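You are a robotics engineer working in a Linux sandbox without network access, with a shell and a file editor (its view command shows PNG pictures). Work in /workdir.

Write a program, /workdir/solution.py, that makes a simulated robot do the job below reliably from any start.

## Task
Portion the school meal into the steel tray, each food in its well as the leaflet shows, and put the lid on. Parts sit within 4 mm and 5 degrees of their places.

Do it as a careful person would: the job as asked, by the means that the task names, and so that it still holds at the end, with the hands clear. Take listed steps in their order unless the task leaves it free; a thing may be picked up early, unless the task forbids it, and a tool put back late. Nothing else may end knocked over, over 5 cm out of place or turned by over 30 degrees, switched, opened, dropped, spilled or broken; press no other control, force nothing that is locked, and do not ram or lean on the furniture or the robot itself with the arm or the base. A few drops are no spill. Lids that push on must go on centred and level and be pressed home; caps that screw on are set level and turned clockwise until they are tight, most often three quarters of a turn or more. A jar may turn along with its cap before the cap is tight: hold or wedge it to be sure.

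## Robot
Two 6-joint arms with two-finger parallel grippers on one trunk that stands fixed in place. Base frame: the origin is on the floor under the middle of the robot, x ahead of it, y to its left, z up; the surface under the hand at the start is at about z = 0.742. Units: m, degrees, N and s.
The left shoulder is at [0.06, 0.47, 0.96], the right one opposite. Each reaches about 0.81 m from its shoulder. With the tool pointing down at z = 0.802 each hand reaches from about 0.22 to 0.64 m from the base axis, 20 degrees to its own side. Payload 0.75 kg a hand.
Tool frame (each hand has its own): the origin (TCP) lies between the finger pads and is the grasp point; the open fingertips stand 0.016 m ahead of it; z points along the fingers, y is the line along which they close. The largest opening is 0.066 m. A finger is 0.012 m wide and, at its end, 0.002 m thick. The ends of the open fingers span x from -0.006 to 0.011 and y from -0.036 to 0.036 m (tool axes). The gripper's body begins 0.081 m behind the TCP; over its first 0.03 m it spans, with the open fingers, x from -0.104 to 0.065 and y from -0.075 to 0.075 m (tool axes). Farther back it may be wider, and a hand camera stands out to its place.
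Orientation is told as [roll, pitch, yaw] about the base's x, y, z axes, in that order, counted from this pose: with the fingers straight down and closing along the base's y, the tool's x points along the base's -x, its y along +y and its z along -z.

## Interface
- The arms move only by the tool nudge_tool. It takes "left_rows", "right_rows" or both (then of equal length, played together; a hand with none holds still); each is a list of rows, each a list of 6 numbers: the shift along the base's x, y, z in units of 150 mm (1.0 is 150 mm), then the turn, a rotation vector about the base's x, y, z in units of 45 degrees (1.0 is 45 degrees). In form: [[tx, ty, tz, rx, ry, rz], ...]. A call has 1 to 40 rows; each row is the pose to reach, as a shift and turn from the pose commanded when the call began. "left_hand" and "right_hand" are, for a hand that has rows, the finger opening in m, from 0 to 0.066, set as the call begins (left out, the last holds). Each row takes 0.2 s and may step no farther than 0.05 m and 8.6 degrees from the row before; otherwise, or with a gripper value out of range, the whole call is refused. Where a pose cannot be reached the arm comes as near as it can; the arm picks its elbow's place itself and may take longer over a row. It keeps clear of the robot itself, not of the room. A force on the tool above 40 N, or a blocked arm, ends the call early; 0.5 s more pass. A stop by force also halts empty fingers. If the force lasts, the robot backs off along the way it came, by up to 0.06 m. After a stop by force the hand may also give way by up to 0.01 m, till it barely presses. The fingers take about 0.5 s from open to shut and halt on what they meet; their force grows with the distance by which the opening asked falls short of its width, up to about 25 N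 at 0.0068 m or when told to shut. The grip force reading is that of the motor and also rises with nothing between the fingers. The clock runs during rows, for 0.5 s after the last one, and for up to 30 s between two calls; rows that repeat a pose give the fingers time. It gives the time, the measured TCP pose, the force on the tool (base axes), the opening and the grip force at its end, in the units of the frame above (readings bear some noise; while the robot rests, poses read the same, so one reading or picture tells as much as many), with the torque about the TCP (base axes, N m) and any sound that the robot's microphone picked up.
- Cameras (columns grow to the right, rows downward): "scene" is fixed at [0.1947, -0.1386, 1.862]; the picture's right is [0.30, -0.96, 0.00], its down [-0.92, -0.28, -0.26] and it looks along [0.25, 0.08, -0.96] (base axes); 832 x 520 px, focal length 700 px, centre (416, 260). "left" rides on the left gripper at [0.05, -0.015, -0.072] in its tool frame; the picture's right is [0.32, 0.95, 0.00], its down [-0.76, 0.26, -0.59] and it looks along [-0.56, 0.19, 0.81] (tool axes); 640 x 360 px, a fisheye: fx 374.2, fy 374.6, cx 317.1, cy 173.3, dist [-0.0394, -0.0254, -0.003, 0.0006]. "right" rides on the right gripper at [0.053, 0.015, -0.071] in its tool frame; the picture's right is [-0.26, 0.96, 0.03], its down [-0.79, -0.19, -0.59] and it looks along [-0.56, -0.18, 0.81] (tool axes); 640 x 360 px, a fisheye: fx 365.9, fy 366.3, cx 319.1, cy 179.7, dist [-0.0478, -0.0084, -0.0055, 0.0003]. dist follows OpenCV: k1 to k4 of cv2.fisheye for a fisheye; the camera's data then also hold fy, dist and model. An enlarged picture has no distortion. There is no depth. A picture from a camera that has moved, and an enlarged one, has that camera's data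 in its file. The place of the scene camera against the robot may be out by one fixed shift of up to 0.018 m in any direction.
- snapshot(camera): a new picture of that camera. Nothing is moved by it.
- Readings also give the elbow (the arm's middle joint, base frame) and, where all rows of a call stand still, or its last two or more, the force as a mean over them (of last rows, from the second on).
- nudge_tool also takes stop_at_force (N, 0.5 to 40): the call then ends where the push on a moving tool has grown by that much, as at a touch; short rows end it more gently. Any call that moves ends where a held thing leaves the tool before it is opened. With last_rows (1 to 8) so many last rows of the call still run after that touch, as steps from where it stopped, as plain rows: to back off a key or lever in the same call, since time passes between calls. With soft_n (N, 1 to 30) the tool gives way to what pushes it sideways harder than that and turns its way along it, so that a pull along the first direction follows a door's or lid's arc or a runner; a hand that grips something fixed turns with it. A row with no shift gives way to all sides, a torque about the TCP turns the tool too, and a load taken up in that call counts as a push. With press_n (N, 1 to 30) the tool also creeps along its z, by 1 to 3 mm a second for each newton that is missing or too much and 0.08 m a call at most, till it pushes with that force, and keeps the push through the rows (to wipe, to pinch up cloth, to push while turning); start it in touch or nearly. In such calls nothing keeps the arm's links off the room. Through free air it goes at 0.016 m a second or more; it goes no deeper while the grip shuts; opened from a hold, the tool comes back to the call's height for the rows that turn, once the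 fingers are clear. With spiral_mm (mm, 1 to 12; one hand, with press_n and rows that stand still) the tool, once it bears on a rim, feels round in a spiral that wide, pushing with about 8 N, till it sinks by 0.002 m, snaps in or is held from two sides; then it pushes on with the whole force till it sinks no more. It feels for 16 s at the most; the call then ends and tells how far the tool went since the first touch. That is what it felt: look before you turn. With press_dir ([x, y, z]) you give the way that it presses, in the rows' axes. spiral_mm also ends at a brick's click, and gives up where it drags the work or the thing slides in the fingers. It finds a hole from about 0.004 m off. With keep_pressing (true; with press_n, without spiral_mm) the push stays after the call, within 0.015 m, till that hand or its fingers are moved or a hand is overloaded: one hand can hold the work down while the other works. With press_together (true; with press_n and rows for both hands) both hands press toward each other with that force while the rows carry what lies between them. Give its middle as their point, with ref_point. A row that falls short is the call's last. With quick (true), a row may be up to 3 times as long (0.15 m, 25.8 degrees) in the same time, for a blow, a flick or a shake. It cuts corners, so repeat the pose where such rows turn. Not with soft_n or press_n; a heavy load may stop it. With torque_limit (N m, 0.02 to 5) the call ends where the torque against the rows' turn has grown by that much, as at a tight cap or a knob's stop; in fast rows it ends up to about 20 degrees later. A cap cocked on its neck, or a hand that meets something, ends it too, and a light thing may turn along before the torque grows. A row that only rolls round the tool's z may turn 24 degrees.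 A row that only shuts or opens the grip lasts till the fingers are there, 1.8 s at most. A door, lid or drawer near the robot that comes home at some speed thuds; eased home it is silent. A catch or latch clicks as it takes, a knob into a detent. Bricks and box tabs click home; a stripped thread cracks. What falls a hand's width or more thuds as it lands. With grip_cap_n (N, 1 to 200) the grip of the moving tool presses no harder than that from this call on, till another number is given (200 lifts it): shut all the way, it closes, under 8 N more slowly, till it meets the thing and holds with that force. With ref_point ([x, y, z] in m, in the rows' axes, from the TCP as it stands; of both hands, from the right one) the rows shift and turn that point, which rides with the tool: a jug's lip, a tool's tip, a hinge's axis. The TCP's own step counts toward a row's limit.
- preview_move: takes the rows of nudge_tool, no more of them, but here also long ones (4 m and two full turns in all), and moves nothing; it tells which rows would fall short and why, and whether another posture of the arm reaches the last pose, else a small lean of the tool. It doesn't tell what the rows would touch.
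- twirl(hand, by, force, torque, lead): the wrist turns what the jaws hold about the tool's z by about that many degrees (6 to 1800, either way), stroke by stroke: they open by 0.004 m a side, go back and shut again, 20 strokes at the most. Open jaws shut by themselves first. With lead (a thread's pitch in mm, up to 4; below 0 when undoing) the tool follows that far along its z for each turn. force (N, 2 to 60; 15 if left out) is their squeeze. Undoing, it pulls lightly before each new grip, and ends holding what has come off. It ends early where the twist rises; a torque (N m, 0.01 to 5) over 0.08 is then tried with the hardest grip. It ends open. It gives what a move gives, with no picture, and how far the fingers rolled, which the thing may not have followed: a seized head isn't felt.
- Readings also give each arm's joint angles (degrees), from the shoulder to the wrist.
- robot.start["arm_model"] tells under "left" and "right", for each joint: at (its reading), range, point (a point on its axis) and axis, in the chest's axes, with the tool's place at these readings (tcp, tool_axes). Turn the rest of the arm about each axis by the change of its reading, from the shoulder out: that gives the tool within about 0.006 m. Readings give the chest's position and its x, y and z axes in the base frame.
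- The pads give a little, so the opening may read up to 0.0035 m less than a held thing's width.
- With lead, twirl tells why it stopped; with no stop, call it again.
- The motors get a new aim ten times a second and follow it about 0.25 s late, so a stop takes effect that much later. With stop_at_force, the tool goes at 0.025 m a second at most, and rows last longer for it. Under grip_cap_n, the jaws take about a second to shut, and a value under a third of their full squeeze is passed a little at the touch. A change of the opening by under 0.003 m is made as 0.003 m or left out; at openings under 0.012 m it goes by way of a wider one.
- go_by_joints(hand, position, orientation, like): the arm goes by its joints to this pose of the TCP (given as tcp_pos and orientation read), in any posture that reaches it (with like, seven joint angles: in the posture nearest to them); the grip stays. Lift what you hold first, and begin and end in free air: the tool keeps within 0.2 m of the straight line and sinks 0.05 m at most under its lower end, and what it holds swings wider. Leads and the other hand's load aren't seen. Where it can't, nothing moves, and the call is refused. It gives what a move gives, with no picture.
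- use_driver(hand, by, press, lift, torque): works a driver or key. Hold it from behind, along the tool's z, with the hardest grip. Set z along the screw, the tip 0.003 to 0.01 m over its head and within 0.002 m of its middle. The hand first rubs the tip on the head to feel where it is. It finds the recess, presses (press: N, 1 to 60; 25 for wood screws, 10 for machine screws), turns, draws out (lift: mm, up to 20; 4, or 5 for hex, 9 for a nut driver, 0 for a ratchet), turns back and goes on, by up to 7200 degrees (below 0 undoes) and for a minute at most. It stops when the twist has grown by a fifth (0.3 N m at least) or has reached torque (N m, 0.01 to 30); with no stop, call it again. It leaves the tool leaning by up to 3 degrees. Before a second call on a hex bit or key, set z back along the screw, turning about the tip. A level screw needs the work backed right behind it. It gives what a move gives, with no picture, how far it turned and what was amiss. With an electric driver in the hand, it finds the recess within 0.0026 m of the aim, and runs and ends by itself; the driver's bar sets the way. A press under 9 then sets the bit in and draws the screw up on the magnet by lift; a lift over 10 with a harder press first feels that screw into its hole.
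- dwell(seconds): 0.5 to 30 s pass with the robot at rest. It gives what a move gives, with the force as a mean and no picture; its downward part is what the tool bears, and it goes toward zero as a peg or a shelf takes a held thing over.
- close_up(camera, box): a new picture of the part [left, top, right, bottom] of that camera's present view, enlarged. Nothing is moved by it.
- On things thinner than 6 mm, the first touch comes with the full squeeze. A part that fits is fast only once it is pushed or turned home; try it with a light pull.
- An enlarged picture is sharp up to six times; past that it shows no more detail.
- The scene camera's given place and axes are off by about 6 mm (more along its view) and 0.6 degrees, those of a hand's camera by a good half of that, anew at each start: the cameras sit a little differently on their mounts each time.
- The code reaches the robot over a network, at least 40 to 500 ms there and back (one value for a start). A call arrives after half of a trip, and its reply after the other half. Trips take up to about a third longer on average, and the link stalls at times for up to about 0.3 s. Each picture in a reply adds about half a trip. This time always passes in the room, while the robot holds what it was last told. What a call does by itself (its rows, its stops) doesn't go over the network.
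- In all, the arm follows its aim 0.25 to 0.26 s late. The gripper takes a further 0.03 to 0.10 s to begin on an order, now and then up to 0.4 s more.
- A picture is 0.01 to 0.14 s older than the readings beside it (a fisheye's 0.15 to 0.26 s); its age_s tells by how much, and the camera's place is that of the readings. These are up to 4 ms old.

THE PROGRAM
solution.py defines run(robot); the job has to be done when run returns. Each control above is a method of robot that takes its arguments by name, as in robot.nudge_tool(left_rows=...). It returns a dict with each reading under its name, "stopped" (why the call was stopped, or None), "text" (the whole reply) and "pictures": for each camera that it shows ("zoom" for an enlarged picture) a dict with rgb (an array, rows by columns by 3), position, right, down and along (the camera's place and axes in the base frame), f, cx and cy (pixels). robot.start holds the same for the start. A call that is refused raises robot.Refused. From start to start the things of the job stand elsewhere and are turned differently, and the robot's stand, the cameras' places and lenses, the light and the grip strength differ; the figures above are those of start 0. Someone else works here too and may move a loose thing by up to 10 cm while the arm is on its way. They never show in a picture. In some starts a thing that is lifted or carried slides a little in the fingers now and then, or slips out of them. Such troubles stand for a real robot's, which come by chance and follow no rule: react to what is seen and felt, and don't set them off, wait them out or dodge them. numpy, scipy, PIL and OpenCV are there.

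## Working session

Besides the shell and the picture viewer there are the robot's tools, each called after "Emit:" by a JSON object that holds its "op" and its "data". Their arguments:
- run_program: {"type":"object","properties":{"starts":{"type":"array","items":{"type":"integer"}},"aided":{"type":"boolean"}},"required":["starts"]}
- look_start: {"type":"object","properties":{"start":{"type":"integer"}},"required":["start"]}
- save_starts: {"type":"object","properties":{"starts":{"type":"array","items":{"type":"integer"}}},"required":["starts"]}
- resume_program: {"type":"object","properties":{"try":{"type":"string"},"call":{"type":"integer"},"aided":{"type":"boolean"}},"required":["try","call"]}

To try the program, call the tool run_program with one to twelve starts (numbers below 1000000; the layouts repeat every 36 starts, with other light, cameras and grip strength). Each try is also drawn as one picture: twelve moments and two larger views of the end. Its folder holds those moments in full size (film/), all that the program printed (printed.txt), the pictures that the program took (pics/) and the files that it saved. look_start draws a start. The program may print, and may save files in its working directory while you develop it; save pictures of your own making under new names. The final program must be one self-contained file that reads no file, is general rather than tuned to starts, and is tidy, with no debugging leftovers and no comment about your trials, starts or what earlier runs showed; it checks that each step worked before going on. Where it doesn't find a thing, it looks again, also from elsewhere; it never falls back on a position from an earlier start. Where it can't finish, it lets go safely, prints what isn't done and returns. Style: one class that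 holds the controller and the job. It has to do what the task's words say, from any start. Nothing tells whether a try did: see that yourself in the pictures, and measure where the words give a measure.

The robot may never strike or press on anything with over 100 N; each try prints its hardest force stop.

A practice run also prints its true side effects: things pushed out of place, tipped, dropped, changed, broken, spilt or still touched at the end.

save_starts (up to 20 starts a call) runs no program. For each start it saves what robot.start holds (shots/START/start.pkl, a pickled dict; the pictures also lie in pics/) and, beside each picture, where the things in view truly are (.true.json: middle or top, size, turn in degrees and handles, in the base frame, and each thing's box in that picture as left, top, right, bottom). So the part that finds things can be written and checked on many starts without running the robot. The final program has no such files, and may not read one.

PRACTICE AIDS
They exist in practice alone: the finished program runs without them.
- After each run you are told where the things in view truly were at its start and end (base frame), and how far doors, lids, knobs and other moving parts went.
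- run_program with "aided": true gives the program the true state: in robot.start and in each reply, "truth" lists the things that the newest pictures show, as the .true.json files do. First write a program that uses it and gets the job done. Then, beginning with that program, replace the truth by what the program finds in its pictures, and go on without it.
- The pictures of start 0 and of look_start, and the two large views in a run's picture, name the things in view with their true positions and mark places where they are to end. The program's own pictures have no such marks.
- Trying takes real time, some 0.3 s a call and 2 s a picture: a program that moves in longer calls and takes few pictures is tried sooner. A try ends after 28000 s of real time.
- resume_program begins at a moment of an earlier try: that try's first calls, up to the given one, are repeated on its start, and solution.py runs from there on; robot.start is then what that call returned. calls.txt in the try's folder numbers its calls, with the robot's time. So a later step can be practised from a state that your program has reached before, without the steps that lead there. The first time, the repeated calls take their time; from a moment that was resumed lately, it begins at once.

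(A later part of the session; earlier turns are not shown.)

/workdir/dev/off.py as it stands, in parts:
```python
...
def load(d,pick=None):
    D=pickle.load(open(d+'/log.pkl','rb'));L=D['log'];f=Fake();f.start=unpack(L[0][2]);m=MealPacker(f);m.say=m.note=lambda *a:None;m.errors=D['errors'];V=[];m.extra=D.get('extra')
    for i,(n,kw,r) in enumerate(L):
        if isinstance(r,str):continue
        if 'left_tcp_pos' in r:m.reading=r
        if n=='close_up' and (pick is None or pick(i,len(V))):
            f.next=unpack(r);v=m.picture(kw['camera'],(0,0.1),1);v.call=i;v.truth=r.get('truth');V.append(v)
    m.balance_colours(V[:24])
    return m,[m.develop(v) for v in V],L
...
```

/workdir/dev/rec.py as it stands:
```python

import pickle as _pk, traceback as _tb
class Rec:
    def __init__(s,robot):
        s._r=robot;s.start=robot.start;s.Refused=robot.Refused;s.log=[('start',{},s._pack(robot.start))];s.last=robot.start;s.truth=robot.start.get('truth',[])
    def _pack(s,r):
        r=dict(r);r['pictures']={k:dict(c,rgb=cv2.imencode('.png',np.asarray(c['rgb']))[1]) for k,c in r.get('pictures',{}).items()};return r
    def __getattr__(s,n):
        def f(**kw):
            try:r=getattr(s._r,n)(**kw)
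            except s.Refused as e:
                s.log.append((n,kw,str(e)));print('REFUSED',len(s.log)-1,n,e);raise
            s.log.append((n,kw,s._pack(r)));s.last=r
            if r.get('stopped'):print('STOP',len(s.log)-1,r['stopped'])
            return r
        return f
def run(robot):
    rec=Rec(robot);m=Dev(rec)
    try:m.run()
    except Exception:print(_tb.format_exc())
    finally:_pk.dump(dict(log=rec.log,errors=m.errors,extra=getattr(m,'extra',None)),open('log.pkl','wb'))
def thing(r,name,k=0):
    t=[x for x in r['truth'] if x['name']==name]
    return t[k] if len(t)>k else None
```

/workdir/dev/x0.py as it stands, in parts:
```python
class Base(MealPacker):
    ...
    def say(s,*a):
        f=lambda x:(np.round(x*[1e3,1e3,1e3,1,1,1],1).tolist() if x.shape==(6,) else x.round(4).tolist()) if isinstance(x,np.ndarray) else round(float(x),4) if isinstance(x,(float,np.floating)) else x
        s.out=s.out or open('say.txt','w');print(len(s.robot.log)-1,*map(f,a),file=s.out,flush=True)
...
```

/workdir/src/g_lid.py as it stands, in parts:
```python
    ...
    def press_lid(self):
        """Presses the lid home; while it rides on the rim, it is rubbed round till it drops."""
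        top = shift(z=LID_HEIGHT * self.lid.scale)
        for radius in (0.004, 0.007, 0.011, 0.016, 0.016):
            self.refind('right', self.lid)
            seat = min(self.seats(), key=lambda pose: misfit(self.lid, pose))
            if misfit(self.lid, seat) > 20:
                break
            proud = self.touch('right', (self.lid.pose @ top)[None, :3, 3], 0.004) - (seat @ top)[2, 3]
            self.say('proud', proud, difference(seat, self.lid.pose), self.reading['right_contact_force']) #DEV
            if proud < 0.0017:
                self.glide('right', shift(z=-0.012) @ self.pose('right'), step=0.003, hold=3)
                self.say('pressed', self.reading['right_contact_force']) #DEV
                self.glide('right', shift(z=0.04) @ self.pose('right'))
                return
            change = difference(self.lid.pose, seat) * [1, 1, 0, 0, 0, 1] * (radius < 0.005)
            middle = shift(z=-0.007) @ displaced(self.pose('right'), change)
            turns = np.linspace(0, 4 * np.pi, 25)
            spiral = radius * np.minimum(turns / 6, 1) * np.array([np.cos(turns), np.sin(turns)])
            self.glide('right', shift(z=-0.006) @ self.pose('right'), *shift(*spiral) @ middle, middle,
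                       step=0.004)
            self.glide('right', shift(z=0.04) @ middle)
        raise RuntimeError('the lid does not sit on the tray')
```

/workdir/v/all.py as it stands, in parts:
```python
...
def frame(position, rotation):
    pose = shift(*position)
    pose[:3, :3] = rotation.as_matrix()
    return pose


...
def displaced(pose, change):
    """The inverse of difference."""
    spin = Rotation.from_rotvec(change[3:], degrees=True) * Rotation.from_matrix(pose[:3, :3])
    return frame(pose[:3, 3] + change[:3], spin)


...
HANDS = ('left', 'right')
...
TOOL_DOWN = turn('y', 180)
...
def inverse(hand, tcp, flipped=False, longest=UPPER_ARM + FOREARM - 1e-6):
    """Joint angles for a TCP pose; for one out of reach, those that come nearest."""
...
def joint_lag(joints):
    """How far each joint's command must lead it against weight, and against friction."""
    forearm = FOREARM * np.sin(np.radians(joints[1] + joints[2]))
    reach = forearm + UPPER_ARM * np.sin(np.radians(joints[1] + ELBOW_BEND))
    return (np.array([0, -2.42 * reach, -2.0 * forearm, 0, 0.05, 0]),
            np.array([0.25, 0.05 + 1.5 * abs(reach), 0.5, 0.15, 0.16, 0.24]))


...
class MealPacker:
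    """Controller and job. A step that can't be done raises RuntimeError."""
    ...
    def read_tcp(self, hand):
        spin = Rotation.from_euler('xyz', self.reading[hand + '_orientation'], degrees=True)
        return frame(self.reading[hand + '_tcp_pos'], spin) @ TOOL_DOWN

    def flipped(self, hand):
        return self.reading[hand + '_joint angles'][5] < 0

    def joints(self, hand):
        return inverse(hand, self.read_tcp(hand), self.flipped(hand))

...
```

Emit:
{"op": "run_program", "data": {"starts": [4,11,14,15], "aided": true}}

```text
start 4: the program ran to its end; ended at 2285 s after 984 calls; force stops 0; side effects: none; picture: runs/022_start4/film.png
truly, at the start (base frame, m): school meal tray middle [0.499, -0.202, 0.768], turned 16.0 degrees; rice round middle [0.392, 0.105, 0.769], turned 165.0 degrees; rice round middle [0.274, 0.242, 0.769], turned -49.0 degrees; rice round middle [0.326, 0.064, 0.769], turned 67.0 degrees; tempeh block middle [0.348, 0.233, 0.759], turned -116.0 degrees; tempeh block middle [0.388, 0.176, 0.759], turned 103.0 degrees; fried drumstick middle [0.46, 0.241, 0.765], turned 61.0 degrees; corn cob piece middle [0.299, 0.165, 0.768], turned -46.0 degrees; watermelon piece middle [0.501, 0.174, 0.762], turned -109.0 degrees; school meal tray lid middle [0.579, -0.515, 0.801], turned -57.0 degrees; serving pan middle [0.387, 0.176, 0.758], turned -73.0 degrees; serving glove box middle [0.703, 0.345, 0.852], turned 46.0 degrees; leaflet middle [0.748, -0.061, 0.889], turned -76.0 degrees
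truly, at the end (base frame, m): school meal tray middle [0.505, -0.2, 0.768], turned 8.0 degrees; rice round middle [0.544, -0.19, 0.768], turned 23.0 degrees; rice round middle [0.535, -0.097, 0.768], turned -47.0 degrees; rice round middle [0.539, -0.143, 0.768], turned 60.0 degrees; tempeh block middle [0.457, -0.206, 0.774], turned -84.0 degrees; tempeh block middle [0.456, -0.206, 0.758], turned 96.0 degrees; fried drumstick middle [0.445, -0.119, 0.764], turned 97.0 degrees; corn cob piece middle [0.467, -0.293, 0.767], turned -127.0 degrees; watermelon piece middle [0.559, -0.276, 0.761], turned 10.0 degrees; school meal tray lid middle [0.506, -0.188, 0.795], turned 8.0 degrees
Trouble: the tray is no longer where it was
Trouble: the tray is no longer where it was
The meal is packed.

start 11: the program ran to its end; ended at 2614 s after 930 calls; force stops 0; side effects: none; picture: runs/022_start11/film.png
truly, at the start (base frame, m): school meal tray middle [0.421, -0.13, 0.768], turned 14.0 degrees; rice round middle [0.301, 0.311, 0.768], turned -155.0 degrees; rice round middle [0.356, 0.151, 0.768], turned -146.0 degrees; rice round middle [0.425, 0.17, 0.768], turned -136.0 degrees; tempeh block middle [0.39, 0.338, 0.758], turned -178.0 degrees; tempeh block middle [0.409, 0.262, 0.758], turned 22.0 degrees; fried drumstick middle [0.52, 0.304, 0.764], turned -179.0 degrees; corn cob piece middle [0.328, 0.237, 0.767], turned -167.0 degrees; watermelon piece middle [0.515, 0.211, 0.761], turned 21.0 degrees; school meal tray lid middle [0.534, -0.438, 0.8], turned 179.0 degrees; serving pan middle [0.424, 0.239, 0.757], turned -79.0 degrees; serving glove box middle [0.736, 0.315, 0.797], turned -48.0 degrees
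truly, at the end (base frame, m): school meal tray middle [0.435, -0.124, 0.768], turned 8.0 degrees; rice round middle [0.47, -0.068, 0.767], turned -31.0 degrees; rice round middle [0.477, -0.114, 0.767], turned 53.0 degrees; rice round middle [0.465, -0.022, 0.767], turned -155.0 degrees; tempeh block middle [0.39, 0.338, 0.758], turned -178.0 degrees; tempeh block middle [0.408, 0.262, 0.758], turned 22.0 degrees; fried drumstick middle [0.372, -0.042, 0.763], turned 102.0 degrees; corn cob piece middle [0.397, -0.215, 0.766], turned 137.0 degrees; watermelon piece middle [0.515, 0.211, 0.761], turned 21.0 degrees; school meal tray lid middle [0.534, -0.438, 0.8], turned 179.0 degrees
Trouble: the tray is no longer where it was
Trouble: the drumstick does not lie in its place
Trouble: the left hand did not arrive
Trouble: not found: drumstick
Trouble: not found: drumstick
Trouble: not found: drumstick
Trouble: not found: drumstick
Trouble: not found: drumstick
Trouble: not found: drumstick
Trouble: not found: drumstick
Trouble: not found: drumstick
Trouble: not found: drumstick
Not done: portioning the food, putting the lid on

start 14: the program ran to its end; ended at 144 s after 59 calls; force stops 0; side effects: none; picture: runs/022_start14/film.png
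truly, at the start (base frame, m): school meal tray middle [0.675, -0.159, 0.761], turned -113.0 degrees; rice round middle [0.3, 0.173, 0.761], turned -146.0 degrees; rice round middle [0.367, 0.084, 0.761], turned -120.0 degrees; rice round middle [0.401, 0.007, 0.761], turned -169.0 degrees; tempeh block middle [0.386, 0.229, 0.751], turned 66.0 degrees; tempeh block middle [0.448, 0.139, 0.751], turned -36.0 degrees; fried drumstick middle [0.494, 0.261, 0.758], turned 161.0 degrees; corn cob piece middle [0.467, 0.068, 0.76], turned 175.0 degrees; watermelon piece middle [0.56, 0.138, 0.755], turned 32.0 degrees; school meal tray lid middle [0.753, -0.369, 0.794], turned -38.0 degrees; serving pan middle [0.428, 0.145, 0.75], turned -56.0 degrees
truly, at the end (base frame, m): school meal tray middle [0.677, -0.157, 0.761], turned -113.0 degrees; rice round middle [0.3, 0.173, 0.761], turned -146.0 degrees; rice round middle [0.367, 0.084, 0.761], turned -120.0 degrees; rice round middle [0.401, 0.007, 0.761], turned -169.0 degrees; tempeh block middle [0.386, 0.229, 0.751], turned 66.0 degrees; tempeh block middle [0.448, 0.139, 0.751], turned -36.0 degrees; fried drumstick middle [0.494, 0.261, 0.758], turned 161.0 degrees; corn cob piece middle [0.467, 0.068, 0.76], turned 175.0 degrees; watermelon piece middle [0.56, 0.138, 0.755], turned 32.0 degrees; school meal tray lid middle [0.753, -0.369, 0.794], turned -38.0 degrees
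Traceback (most recent call last):
  File "solution.py", line 1746, in run
    try:m.run()
        ~~~~~^^
  File "solution.py", line 1685, in run
    while steps and self.persist(*steps[0][:2]):
                    ~~~~~~~~~~~~^^^^^^^^^^^^^^^
  File "solution.py", line 1725, in persist
    return super().persist(f,tries)
           ~~~~~~~~~~~~~~~^^^^^^^^^
  File "solution.py", line 1676, in persist
    step()
    ~~~~^^
  File "solution.py", line 1723, in f
    try:step()
        ~~~~^^
  File "solution.py", line 1605, in set_up
    self.say('table', self.table, self.feel_table('left')) #DEV
                                  ~~~~~~~~~~~~~~~^^^^^^^^
  File "solution.py", line 1078, in feel_table
    height = self.touch(hand, points[np.argsort(norm(points - middle, axis=1))[:80]], 0.004)
  File "solution.py", line 844, in touch
    poses = level(*points[spot].T, yaw) @ TOOL_DOWN @ turn('y', lean)
                   ~~~~~~^^^^^^
IndexError: arrays used as indices must be of integer (or boolean) type

start 15: the program ran to its end; ended at 5124 s after 2407 calls; force stops 0; side effects: wj dishes was pushed out of place; picture: runs/022_start15/film.png
truly, at the start (base frame, m): school meal tray middle [0.578, -0.147, 0.768], turned 148.0 degrees; rice round middle [0.528, 0.197, 0.768], turned -156.0 degrees; rice round middle [0.393, 0.185, 0.768], turned -161.0 degrees; rice round middle [0.373, 0.26, 0.768], turned -40.0 degrees; tempeh block middle [0.451, 0.311, 0.757], turned 152.0 degrees; tempeh block middle [0.468, 0.248, 0.757], turned 20.0 degrees; fried drumstick middle [0.588, 0.243, 0.764], turned 21.0 degrees; corn cob piece middle [0.447, 0.121, 0.767], turned 22.0 degrees; watermelon piece middle [0.532, 0.321, 0.761], turned 1.0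 degrees; school meal tray lid middle [0.571, -0.427, 0.802], turned -62.0 degrees; serving pan middle [0.488, 0.245, 0.755], turned -52.0 degrees
truly, at the end (base frame, m): school meal tray middle [0.482, -0.14, 0.768], turned -168.0 degrees; rice round middle [0.443, -0.153, 0.767], turned -156.0 degrees; rice round middle [0.451, -0.2, 0.767], turned -19.0 degrees; rice round middle [0.459, -0.251, 0.767], turned -150.0 degrees; tempeh block middle [0.532, -0.129, 0.757], turned 100.0 degrees; tempeh block middle [0.533, -0.129, 0.774], turned -81.0 degrees; fried drumstick middle [0.547, -0.217, 0.764], turned -87.0 degrees; corn cob piece middle [0.514, -0.042, 0.766], turned -32.0 degrees; watermelon piece middle [0.423, -0.067, 0.76], turned -167.0 degrees; school meal tray lid middle [0.571, -0.427, 0.802], turned -62.0 degrees
Trouble: the tray is no longer where it was
Trouble: the tray is no longer where it was
Trouble: the tray is no longer where it was
Trouble: the tray is no longer where it was
Trouble: the tray is no longer where it was
Trouble: the tray is no longer where it was
Trouble: the tray is no longer where it was
Trouble: the tray is no longer where it was
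Trouble: the drumstick does not lie in its place
Trouble: the tray is no longer where it was
Trouble: the tray is no longer where it was
Trouble: the tray is no longer where it was
Not done: portioning the food, putting the lid on
```

```bash
cd /workdir; grep -h -E "vessels|table" runs/022_*/say.txt; cat > s.sh <<'E'
#!/bin/sh
# compact view of say.txt: s.sh run from to [pattern]
awk -v a=$2 -v b=$3 '$1>=a&&$1<=b' /workdir/runs/$1/say.txt | grep -E "${4:-.}" | sed -E 's/, / /g; s/-?0\.0\b/0/g; s/\.0\b//g; s/ +see//; s/ 0 0 0\]/]/g' | cut -c1-170
E
chmod +x s.sh; ./s.sh 022_start4 0 420 | grep -v down | head -75
```

```text
50 vessels 0.7419 0.9904 0.745 0.9976 0.7912 0.9879
66 table 0.74 0.7467
66 vessels 0.74 0.9942 0.74 1.0035 0.7912 0.9879
50 vessels 0.7349 1.0081 0.7377 1.079 0.7843 1.0026
59 TROUBLE IndexError('arrays used as indices must be of integer (or boolean) type') [('set_up', 1605), ('feel_table', 1078), ('touch', 844)]
50 vessels 0.7412 1.0374 0.7432 0.9411 0.7946 1.03
62 table 0.742 0.7482
62 vessels 0.742 1.0362 0.742 0.9427 0.7945 1.0301
50 vessels 0.7386 0.9996 0.7435 1.0029 0.7856 1.0017
65 table 0.7431 0.7422
65 vessels 0.7431 0.9944 0.7431 1.0037 0.7857 1.0017
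50 vessels 0.7386 0.9996 0.7435 1.0029 0.7856 1.0017
65 table 0.7431 0.7422
65 vessels 0.7431 0.9944 0.7431 1.0037 0.7857 1.0017
65 survey
73 lid m0.95 s2.91 [-0.7 0.3 1] err [3.2 -2.8 6.5]
81 tray m0.76 s2.90 [0.8 -0.2 0 0 0 0.1] err [0 0 0 0 0 0.3]
89 pan m1.00 s2.74 [-0.1 0 0] err -
89 == rice right 0.5172 lean 6
92 rice m0.83 s1.00 [-0.1 0.8 0.2] err [0.1 0.4 0.7]
101 shut 0.0452 0.0426 3.1 [0 0 -0.4 -0.2 0.2 -0.2]
102 rice m0.78 s0.74 [-0.3 0.1 -0.1] err [0.5 0.7 1.1]
104 tray m0.73 s0.43 [-1.7 0.5 0 0 0 -0.2] err [1.7 -0.5 0 0 0 0.5]
106 rice m0.51 s0.75 [0.3 0.5 -0.6 0.1 0 0] err [-1 -0.9 3.2]
112 rice m0.42 s0.75 [0.1 0.1 -0.1 0.1 -0.1 0] err [-0.1 0.1 3.5 1 0 0]
119 tray m0.86 s0.93 [0 0 0 0 0 -0.1] err [0 0 0 0 0 0.4]
119 rice m0.40 s2.00 [-0.8 0.2 0] err [0 0.1 0.8]
119 == rice right 6.3406 lean 24
121 rice m0.81 s1.00 [-0.4 -0.5 -0.1] err [1.1 0.7 1.4]
128 shut 0.0452 0.0416 3.7 [-0.7 -1.6 -5 -0.3 0.1 0.2]
129 rice m0.66 s0.77 [0.4 1.3 0.1] err [1.5 1.7 1.4 1 0 0]
131 tray m0.77 s0.40 [-1.3 0.3 0] err [1.3 -0.4 0 0 0 0.4]
133 rice m0.54 s0.78 [0.4 -0.8 -2.5 1.6 0.4 0] err [-1.2 -1.3 3.1 2 0 0]
136 rice m0.82 s0.58 [0 -0.5 -0.3 0.2 0.1 0] err [-0.8 -0.6 3.3 1 0 0]
143 tray m0.81 s0.74 [0.2 0.5 0 0 0 -0.2] err [-0.2 -0.5 0 0 0 0.6]
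143 rice m0.63 s1.59 [0 -0.5 -0.1] err [-0.4 0.2 0.9]
143 rice m0.45 s1.89 [-1.6 -0.5 -0.5] err [0 -0.7 1.3]
143 == rice left 12.6555 lean 0
148 rice m0.84 s1.00 [0.7 -0.4 0.1] err [0.1 1.6 -0.1]
151 shut 0.0452 0.0428 3.4 [-1.5 0.5 -1.5 0.1 0.3 0.1]
152 rice m0.79 s0.75 [-1.3 0.3 -0.2] err [1.2 0.6 0.2]
154 pan m1.00 s0.62 [0.4 -0.1 0 0 0 -0.1] err [0.2 0.8 2.8 0 0 -0.2]
156 rice m0.94 s0.75 [0.7 -0.9 -1.4 -0.2 -0.2 0] err [-0.7 1.7 2.4]
159 rice m0.85 s0.75 [-0.1 0 0 0 0.1 0] err [0.2 1.4 1.8]
164 rice m0.81 s1.00 [0.1 0.3 0.2] err [0.1 1.1 1.3]
164 == rice right 0.6435 lean 6
169 rice m0.82 s1.00 [0.3 1.5 0.3] err [-0.2 -0.5 0.9]
177 shut 0.0452 0.0421 5 [-0.5 -0.6 -1.4 -0.2 0.2 -0.1]
178 rice m0.79 s0.74 [-0.4 -0.3 0] err [0.2 -0.3 1]
180 tray m0.78 s0.37 [-1.8 -0.1 0 0 0 0.1] err [1.6 -0.4 0 0 0 0.5]
182 rice m0.57 s0.74 [0 0.1 -0.2 0 0.1 0] err [-0.4 -0.8 3.8 1 0 0]
190 rice m0.26 s0.65 [0 0 -0.5] err [0 -0.9 3.9]
197 tray m0.82 s0.83 [-0.3 -1 0 0 0 0.2] err [0.1 0.5 0 0 0 0.4]
197 rice m0.65 s1.80 [0.1 0.8 -0.2] err [0 0.4 1.1]
197 rice m0.61 s1.84 [2.1 -0.4 -0.1] err [0.6 1.4 0.9]
197 == corn left 13.544 lean 0
202 corn m0.95 s1.00 [-1.4 0.8 0.2] err [1 -0.1 2.2]
205 shut 0.0467 0.0467 4.4 [-1.2 2.1 -1.3 0.6 0.1 0]
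206 corn m0.94 s0.66 [-0.5 0.1 0] err [1.2 -0.2 2.2]
208 pan m1.00 s0.60 [0.3 0 0 0 0 -0.2] err [0.2 0.7 2.8 0 0 -0.1]
210 corn m0.86 s0.66 [-0.1 -0.2 0 -0.5 0.2 0] err [0.1 0.5 2.2]
213 corn m0.91 s0.67 [-0.2 0.1 0.2 -0.3 -0.1 0] err [1.1 0.1 1.9]
218 corn m0.96 s1.00 [0.1 0.7 0.1] err [1.9 0 1.4]
218 == corn right 1.5254 lean 6
224 corn m0.94 s1.00 [1 1.3 0.1] err [1 -1.3 1.2]
228 shut 0.0467 0.0446 6.7 [-2.6 -2.7 -4.8 -0.6 0.5 0.1]
229 corn m0.89 s0.64 [0.6 -0.2 0] err [0.8 -1.4 1.3]
232 tray m0.64 s0.79 [-1.2 0.7 0 0 0 0.2] err [1.3 -0.2 0 0 0 0.2]
234 corn m0.60 s0.69 [1.4 0.8 -1.3 0.3 -0.2 0] err [-3.4 -1.9 -5.1 4 0 0]
238 corn m0.43 s0.63 [-3.5 -2.7 0.5 0.1 0.1 0] err [0.5 0.9 -5.3 3 0 0]
245 tray m0.78 s0.73 [0.4 1.2 0 0 0 -0.1] err [-0.3 -0.7 0 0 0 0.5]
245 corn m0.77 s2.00 [0 -1.7 -0.6] err [-1.7 -0.6 1.3]
245 == drumstick left 27.8095 lean 0
250 drumstick m0.85 s1.00 [0.4 0.5 -0.1 0 0 0.9] err [0.7 -1 1.2 0 0 0.3]
256 shut 0.0447 0.0442 3.6 [-0.1 -0.2 0.3 0 0.1 -0.1]
257 drumstick m0.69 s0.79 [0.2 0.9 -0.1 0 0 0.8] err [0.5 -0.1 1.2 0 0 -1.5]
259 pan m1.00 s0.57 [0.3 -0.1 0 0 0 -0.1] err [0.3 0.8 2.8 0 0 -0.2]
261 drumstick m0.71 s0.82 [-0.6 -0.1 -1.2 0.1 0.1 -1.2] err [1.2 0 1.7 2 0 -1.1]
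268 drumstick m0.77 s0.80 [0.9 0 -0.1 0 -0.1 1] err [0.3 -0.2 1.9 3 0 -1.4]
273 drumstick m0.84 s1.00 [2.6 -2.9 0 0 0 -0.9] err [0.9 0.1 0.9 0 0 0.6]
273 == drumstick right 15.5567 lean 0
278 drumstick m0.79 s1.00 [0.3 0.5 -0.1] err [0.6 -0.4 1 0 0 0.6]
285 shut 0.0447 0.0437 3.7 [-0.9 0.5 0.2 -0.1 0.3 0]
286 drumstick m0.75 s0.79 [-0.5 -0.2 -0.1 0 0 0.3] err [0.8 0.2 1.2 0 0 0.2]
288 tray m0.65 s0.19 [-0.7 0.1 0] err [0.4 -0.8 0 0 0 0.5]
290 drumstick m0.87 s0.78 [-0.4 0.1 -0.2 -0.1 0 -0.2] err [-0.2 -0.6 3.2 0 0 0.7]
```

```bash
cd /workdir/dev && cat >> off.py <<'E'
def replay(L):
    """per nudge: (call, hand, commanded joint path, measured joints, kw, reading)"""
    m=MealPacker.__new__(MealPacker);m.reading=L[0][2];aim={h:m.read_tcp(h) for h in HANDS};o=[]
    for i,(n,kw,r) in enumerate(L):
        if isinstance(r,str) or n not in('nudge_tool','go_by_joints'):continue
        m.reading=r
        if n=='go_by_joints':aim[kw['hand']]=frame(kw['position'],Rotation.from_euler('xyz',kw['orientation'],degrees=True))@TOOL_DOWN;continue
        h='left' if 'left_rows' in kw else 'right';P=np.array([displaced(aim[h],np.array(x)*np.repeat([.15,45],3)) for x in kw[h+'_rows']]);aim[h]=P[-1]
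        o.append((i,h,inverse(h,P,m.flipped(h)),m.joints(h),kw,r))
        if r['stopped']:aim[h]=m.read_tcp(h)
    return o
def slim(d):
    f=d+'/slim.pkl'
    if not os.path.exists(f):
        D=pickle.load(open(d+'/log.pkl','rb'))
        for e in D['log']:
            if not isinstance(e[2],str):
                for c in e[2]['pictures'].values():c['rgb']=None
        pickle.dump(D,open(f,'wb'))
    return pickle.load(open(f,'rb'))
E
cat > t20.py <<'E'
from off import *
R=replay(slim(sys.argv[1])['log']);a=list(map(int,sys.argv[2:]))
for lo,hi in zip(a[::2],a[1::2]):
    S=[x for x in R if lo<=x[0]<=hi];ref=S[-1][3]
    for i,h,P,q,kw,r in S:print(i,h[0],len(P),'cmd',(P[-1]-ref)[[0,1,2,4]],'q',(q-ref)[[0,1,2,4]],'lag',(P[-1]-q),'z',r[h+'_tcp_pos'][2],r[h+'_contact_force'][2])
    print(ref,joint_lag(ref))
E
ls -la ../runs/022_start4/log.pkl; df -h /workdir | tail -1; python t20.py runs/022_start4 51 57 122 128 225 228
```

```text
-rw-r--r-- 1 agent agent 176532060 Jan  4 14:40 ../runs/022_start4/log.pkl
/dev/vda        252G  4.8G   77G   6% /
51 r 40 cmd [  2.31 -11.92  46.02 -20.2 ] q [  2.05 -11.48  45.83 -19.72] lag [ 0.26 -0.43  0.18  0.11 -0.47  0.29] z 0.8315 2.3
52 r 15 cmd [ 22.64  -8.4   52.07 -29.47] q [ 22.28  -7.09  52.29 -29.56] lag [ 0.37 -1.31 -0.23  0.01  0.1   0.25] z 0.7795 -2.9
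53 r 3 cmd [ 22.64  -5.9   51.14 -30.84] q [ 22.37  -5.66  52.07 -30.78] lag [ 0.28 -0.25 -0.93  0.02 -0.06  0.27] z 0.7712 2.4
54 r 9 cmd [ 22.65  -3.    51.11 -33.69] q [ 22.43  -4.03  51.83 -32.27] lag [ 0.22  1.04 -0.72 -0.28 -1.41  0.37] z 0.7617 24.3
55 r 40 cmd [-42.34 -30.75  32.15   8.27] q [-41.96 -29.48  33.2    8.05] lag [-0.39 -1.27 -1.06  0.19  0.22 -0.24] z 1.0094 -2.8
56 r 16 cmd [-64.42 -39.23  25.79  22.07] q [-64.14 -38.14  26.82  22.01] lag [-0.28 -1.09 -1.03  0.08  0.05 -0.18] z 1.0942 -3.0
57 l 40 cmd [ 0.09 -0.55 -0.92 -0.18] q [0. 0. 0. 0.] lag [ 0.09 -0.55 -0.92 -0.15 -0.18  0.3 ] z 0.9667 -1.5
[ 14.18  29.95  66.09  -4.03  68.16 -17.19] (array([ 0.  , -1.21, -0.6 ,  0.  ,  0.05,  0.  ]), array([0.25, 0.8 , 0.5 , 0.15, 0.16, 0.24]))
122 r 4 cmd [-0.2  -3.4  -1.2   3.55] q [ 0.12 -2.8  -1.01  3.72] lag [-0.32 -0.6  -0.2   0.17 -0.17  0.11] z 0.8125 3.0
123 r 5 cmd [-0.23 -0.78 -0.7   0.36] q [ 0.07 -0.16 -0.27  0.53] lag [-0.31 -0.62 -0.44 -0.07 -0.17  0.5 ] z 0.7816 2.2
124 r 3 cmd [-0.25 -1.86 -1.77  0.32] q [ 0.07 -0.06 -0.42  0.19] lag [-0.32 -1.8  -1.35  0.05  0.12  0.42] z 0.782 -3.1
125 r 3 cmd [-0.26 -2.71 -1.78  0.71] q [ 0.03 -0.29 -0.94  0.96] lag [-0.3  -2.42 -0.84  0.17 -0.25  0.12] z 0.7869 -3.0
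126 r 3 cmd [-0.26 -1.61 -0.62  0.19] q [ 0.05 -0.31 -0.5   0.44] lag [-0.31 -1.3  -0.11  0.02 -0.25 -0.43] z 0.785 -0.8
127 r 3 cmd [-0.27 -0.81 -0.6   0.17] q [ 0.02 -0.38  0.32 -0.31] lag [-0.29 -0.42 -0.93 -0.25  0.49 -0.53] z 0.7816 1.8
128 r 7 cmd [-0.27 -0.81 -0.6   0.17] q [0. 0. 0. 0.] lag [-0.27 -0.81 -0.6  -0.2   0.17  0.02] z 0.7788 1.0
[61.03 62.37 44.02 -3.21 49.82  1.28] (array([ 0.  , -1.41, -0.58,  0.  ,  0.05,  0.  ]), array([0.25, 0.92, 0.5 , 0.15, 0.16, 0.24]))
225 r 4 cmd [-0.29 -2.7  -2.93  2.99] q [ 0.07 -2.05 -2.19  3.35] lag [-0.36 -0.65 -0.75  0.01 -0.36  0.05] z 0.8108 0.5
226 r 3 cmd [-0.36 -4.64 -1.68  2.84] q [ 0.05 -2.07 -2.05  3.23] lag [-0.41 -2.57  0.37  0.35 -0.39 -0.39] z 0.8103 -3.0
227 r 5 cmd [-0.39 -0.79 -0.51 -0.27] q [ 0.02 -0.21 -0.51 -0.17] lag [-0.41 -0.58 -0.01  0.3  -0.1  -0.46] z 0.7834 2.8
228 r 7 cmd [-0.39 -0.79 -0.51 -0.27] q [0. 0. 0. 0.] lag [-0.39 -0.79 -0.51  0.12 -0.27 -0.33] z 0.7786 1.9
[62.09 62.43 40.68  4.87 76.11 99.95] (array([ 0.  , -1.42, -0.58,  0.  ,  0.05,  0.  ]), array([0.25, 0.93, 0.5 , 0.15, 0.16, 0.24]))
```

```bash
cd /workdir/dev && cat > t21.py <<'E'
from off import *
for d in sys.argv[1:]:
    R=replay(slim(d)['log']);print(d)
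    for h in HANDS:
        S=[x for x in R if x[1]==h];rows={}
        for a,b in zip(S,S[1:]):
            sag,fr=joint_lag(b[3]);P=np.r_[a[2][-1:],b[2]];la,lb=a[2][-1]-a[3]-sag,b[2][-1]-b[3]-sag
            if np.abs(P-P[0]).max()<1e-6:k='shut' if b[4].get(h+'_hand')==0 else 'open';rows.setdefault(k,[]).append((b[3]-a[3])*np.sign(la))
            elif np.abs(b[3]-a[3]).max()<6:
                dq=b[3]-a[3];k='short' if len(P)<=4 else 'long';rows.setdefault(k+'+',[]).append(np.where(dq>.1,lb,np.nan));rows.setdefault(k+'-',[]).append(np.where(dq<-.1,lb,np.nan))
        for k in sorted(rows):print(' ',h[0],k.ljust(6),len(rows[k]),np.nanmean(rows[k],0),np.nanstd(rows[k],0))
E
python t21.py runs/022_start4 runs/022_start15 2>/dev/null; python t20.py runs/022_start4 93 101 107 116 | cut -c1-150
```

```text
runs/022_start4
  l long+  24 [ 0.27  0.68  0.23 -0.01   nan  0.19] [0.03 0.14 0.21 0.13  nan 0.22]
  l long-  24 [-0.15   nan -0.06 -0.1  -0.03 -0.01] [0.06  nan 0.44 0.16 0.21 0.19]
  l open   13 [ 0.01  0.06 -0.   -0.    0.01  0.04] [0.02 0.06 0.04 0.03 0.09 0.07]
  l short+ 33 [  nan  0.65  0.29  0.06 -0.14  0.16] [ nan 0.14 0.17 0.11 0.16 0.13]
  l short- 33 [-0.21 -0.86 -0.31  0.01 -0.06 -0.2 ] [0.   0.09 0.18 0.13 0.18 0.16]
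  l shut   6 [0.01 0.13 0.08 0.09 0.09 0.14] [0.04 0.1  0.12 0.08 0.17 0.13]
  r long+  93 [0.29 0.84 0.3  0.13 0.15 0.17] [0.07 0.25 0.32 0.12 0.23 0.17]
  r long-  93 [-0.19 -0.24 -0.5  -0.   -0.14 -0.24] [0.19 0.87 0.28 0.16 0.31 0.26]
  r open   49 [0.02 0.05 0.08 0.04 0.1  0.06] [0.05 0.1  0.21 0.13 0.21 0.13]
  r short+ 175 [ 0.28  0.73  0.18  0.06 -0.03  0.13] [0.08 0.21 0.34 0.17 0.3  0.22]
  r short- 175 [-0.22 -0.83 -0.39 -0.01 -0.01 -0.17] [0.04 0.15 0.39 0.13 0.24 0.21]
  r shut   22 [0.04 0.17 0.28 0.15 0.15 0.14] [0.05 0.17 0.27 0.13 0.3  0.16]
runs/022_start15
  l long+  26 [ 0.2   0.76  0.33  0.02 -0.63  0.23] [0.12 0.21 0.28 0.14 1.09 0.23]
  l long-  26 [-0.32 -0.69 -0.14 -0.09 -0.25 -0.03] [0.02 0.   0.55 0.17 0.26 0.28]
  l open   13 [0.01 0.12 0.09 0.08 0.24 0.09] [0.05 0.13 0.19 0.12 0.22 0.15]
  l short+ 64 [ 0.2   0.77  0.32  0.1  -0.13  0.18] [0.07 0.19 0.32 0.12 0.26 0.2 ]
  l short- 64 [-0.31 -0.86 -0.42 -0.03 -0.12 -0.12] [0.03 0.21 0.41 0.15 0.26 0.22]
  l shut   7 [0.03 0.15 0.15 0.2  0.14 0.34] [0.07 0.13 0.13 0.11 0.54 0.2 ]
  r long+  229 [0.24 0.83 0.32 0.1  0.01 0.22] [0.11 0.37 0.56 0.15 0.33 0.2 ]
  r long-  229 [-0.21 -0.72 -0.32 -0.1  -0.12 -0.18] [0.13 0.25 0.6  0.16 0.39 0.19]
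  r open   139 [0.01 0.06 0.07 0.04 0.07 0.06] [0.05 0.15 0.22 0.13 0.25 0.15]
  r short+ 632 [ 0.25  0.83  0.26  0.09 -0.03  0.15] [0.15 0.43 0.57 0.14 0.35 0.18]
  r short- 632 [-0.27 -0.72 -0.39 -0.04 -0.02 -0.19] [0.09 0.63 0.58 0.14 0.35 0.16]
  r shut   58 [0.05 0.21 0.21 0.11 0.28 0.14] [0.09 0.22 0.29 0.13 0.32 0.19]
93 r 4 cmd [-0.22 -3.07 -0.44  2.58] q [ 0.15 -2.57 -0.05  2.61] lag [-0.37 -0.51 -0.39  0.06 -0.03  0.24] z 0.8099 1.9
94 r 3 cmd [-0.26 -3.67 -1.54  2.81] q [ 0.08 -2.47 -0.28  2.55] lag [-0.34 -1.2  -1.25  0.08  0.26  0.16] z 0.8102 -1.1
95 r 3 cmd [-0.28 -4.97 -1.55  2.97] q [ 0.07 -2.47 -1.46  3.83] lag [-0.35 -2.5  -0.09  0.12 -0.86 -0.12] z 0.8162 -2.7
96 r 3 cmd [-0.3  -5.01 -0.2   2.3 ] q [ 0.01 -2.97  0.52  1.95] lag [-0.3  -2.04 -0.72  0.14  0.34 -0.37] z 0.8113 -1.8
97 r 5 cmd [-0.21 -0.77 -0.15 -0.64] q [ 0.06 -0.31  1.04 -0.83] lag [-0.27 -0.46 -1.19  0.16  0.19 -0.42] z 0.7816 2.0
98 r 3 cmd [-0.3  -0.99 -0.74 -0.21] q [-0.06 -0.17 -0.1  -0.14] lag [-0.25 -0.82 -0.64 -0.17 -0.08 -0.2 ] z 0.7861 1.2
99 r 3 cmd [ 0.12 -2.66  0.5  -0.67] q [-0.02 -0.61  1.19 -0.88] lag [ 0.15 -2.05 -0.69  0.17  0.22  0.21] z 0.784 -3.0
100 r 3 cmd [ 0.24 -0.72 -0.71 -0.22] q [-0.04 -0.31  0.64 -0.53] lag [ 0.28 -0.41 -1.35 -0.1   0.31  0.21] z 0.7837 0.9
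101 r 7 cmd [ 0.24 -0.72 -0.71 -0.22] q [0. 0. 0. 0.] lag [ 0.24 -0.72 -0.71  0.12 -0.22  0.01] z 0.7837 1.7
[64.22 60.02 44.59 -1.69 69.52  1.41] (array([ 0.  , -1.4 , -0.58,  0.  ,  0.05,  0.  ]), array([0.25, 0.92, 0.5 , 0.15, 0.16, 0.24]))
107 r 4 cmd [ 0.25  0.99  1.49 -3.52] q [-0.18  1.64  1.61 -3.46] lag [ 0.42 -0.65 -0.13 -0.14 -0.05 -0.01] z 0.8169 2.7
108 r 3 cmd [ 0.31 -0.87  1.55 -3.53] q [-0.08  1.17  2.16 -3.71] lag [ 0.4  -2.04 -0.61  0.01  0.18  0.51] z 0.8188 -2.6
109 r 5 cmd [ 0.34  3.58  2.34 -6.98] q [ 0.1   3.97  2.8  -7.08] lag [ 0.24 -0.39 -0.47  0.19  0.1   0.28] z 0.7885 1.6
110 r 3 cmd [-0.14  3.59  1.35 -6.79] q [ 0.07  4.42  2.12 -6.74] lag [-0.21 -0.83 -0.76  0.03 -0.05 -0.15] z 0.7875 1.0
111 r 3 cmd [-0.21  1.68  2.5  -7.06] q [ 0.04  3.86  2.87 -7.26] lag [-0.25 -2.19 -0.36 -0.13  0.19 -0.19] z 0.7893 -3.1
113 r 3 cmd [-0.22  3.96  1.63 -7.54] q [ 0.02  4.55  2.62 -7.38] lag [-0.24 -0.59 -0.99 -0.05 -0.16 -0.01] z 0.7837 1.2
114 r 3 cmd [-0.22  3.96  1.63 -7.54] q [ 0.05  4.53  2.69 -7.59] lag [-0.27 -0.56 -1.06 -0.16  0.06  0.01] z 0.7837 1.1
115 r 6 cmd [-0.22 -2.45 -0.54 -0.53] q [-0.    0.01  0.   -0.  ] lag [-0.22 -2.46 -0.54 -0.12 -0.53  0.65] z 0.8407 -3.2
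116 r 3 cmd [-0.22 -2.45 -0.54 -0.53] q [0. 0. 0. 0.] lag [-0.22 -2.45 -0.54 -0.07 -0.53  0.14] z 0.8408 -3.7
[ 35.02  48.37  56.05   1.17  70.71 -29.36] (array([ 0.  , -1.34, -0.58,  0.  ,  0.05,  0.  ]), array([0.25, 0.88, 0.5 , 0.15, 0.16, 0.24]))
```

```bash
cd /workdir && wc -l src/*.py dev/*.py && cat b.sh s.sh
```

```text
   173 src/a_head.py
   307 src/b_things.py
   200 src/c_plan.py
   367 src/d_class.py
   263 src/e_job.py
   128 src/f_slide.py
   159 src/g_lid.py
    91 src/h_run.py
    39 dev/base.py
    75 dev/cal1.py
    19 dev/cal2.py
    19 dev/cam.py
    17 dev/e1.py
    13 dev/e2.py
    22 dev/e3.py
    28 dev/e4.py
    21 dev/e5.py
    35 dev/e6.py
    25 dev/e7.py
    39 dev/e8.py
    41 dev/e9.py
    30 dev/fit1.py
    37 dev/kin.py
     9 dev/lag.py
    14 dev/lag2.py
    95 dev/lib.py
    30 dev/meas.py
    13 dev/o1.py
    72 dev/off.py
    24 dev/rec.py
    52 dev/shapefit.py
    43 dev/shapefit2.py
     6 dev/t1.py
     9 dev/t10.py
    22 dev/t11.py
     9 dev/t12.py
     6 dev/t13.py
     8 dev/t14.py
     5 dev/t15.py
    18 dev/t16.py
    12 dev/t17.py
     8 dev/t18.py
    14 dev/t19.py
    11 dev/t2.py
     6 dev/t20.py
    11 dev/t21.py
    10 dev/t3.py
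    13 dev/t4.py
    13 dev/t5.py
    20 dev/t6.py
     9 dev/t7.py
    16 dev/t8.py
    14 dev/t9.py
    17 dev/top.py
    26 dev/w.py
    37 dev/x0.py
    10 dev/x1.py
    38 dev/x2.py
    21 dev/x3.py
     3 dev/x4.py
     2 dev/x5.py
  2894 total
#!/bin/sh
cd /workdir; cat src/*.py dev/x0.py dev/$1.py dev/rec.py > solution.py; python -m py_compile solution.py
#!/bin/sh
# compact view of say.txt: s.sh run from to [pattern]
awk -v a=$2 -v b=$3 '$1>=a&&$1<=b' /workdir/runs/$1/say.txt | grep -E "${4:-.}" | sed -E 's/, / /g; s/-?0\.0\b/0/g; s/\.0\b//g; s/ +see//; s/ 0 0 0\]/]/g' | cut -c1-170
```

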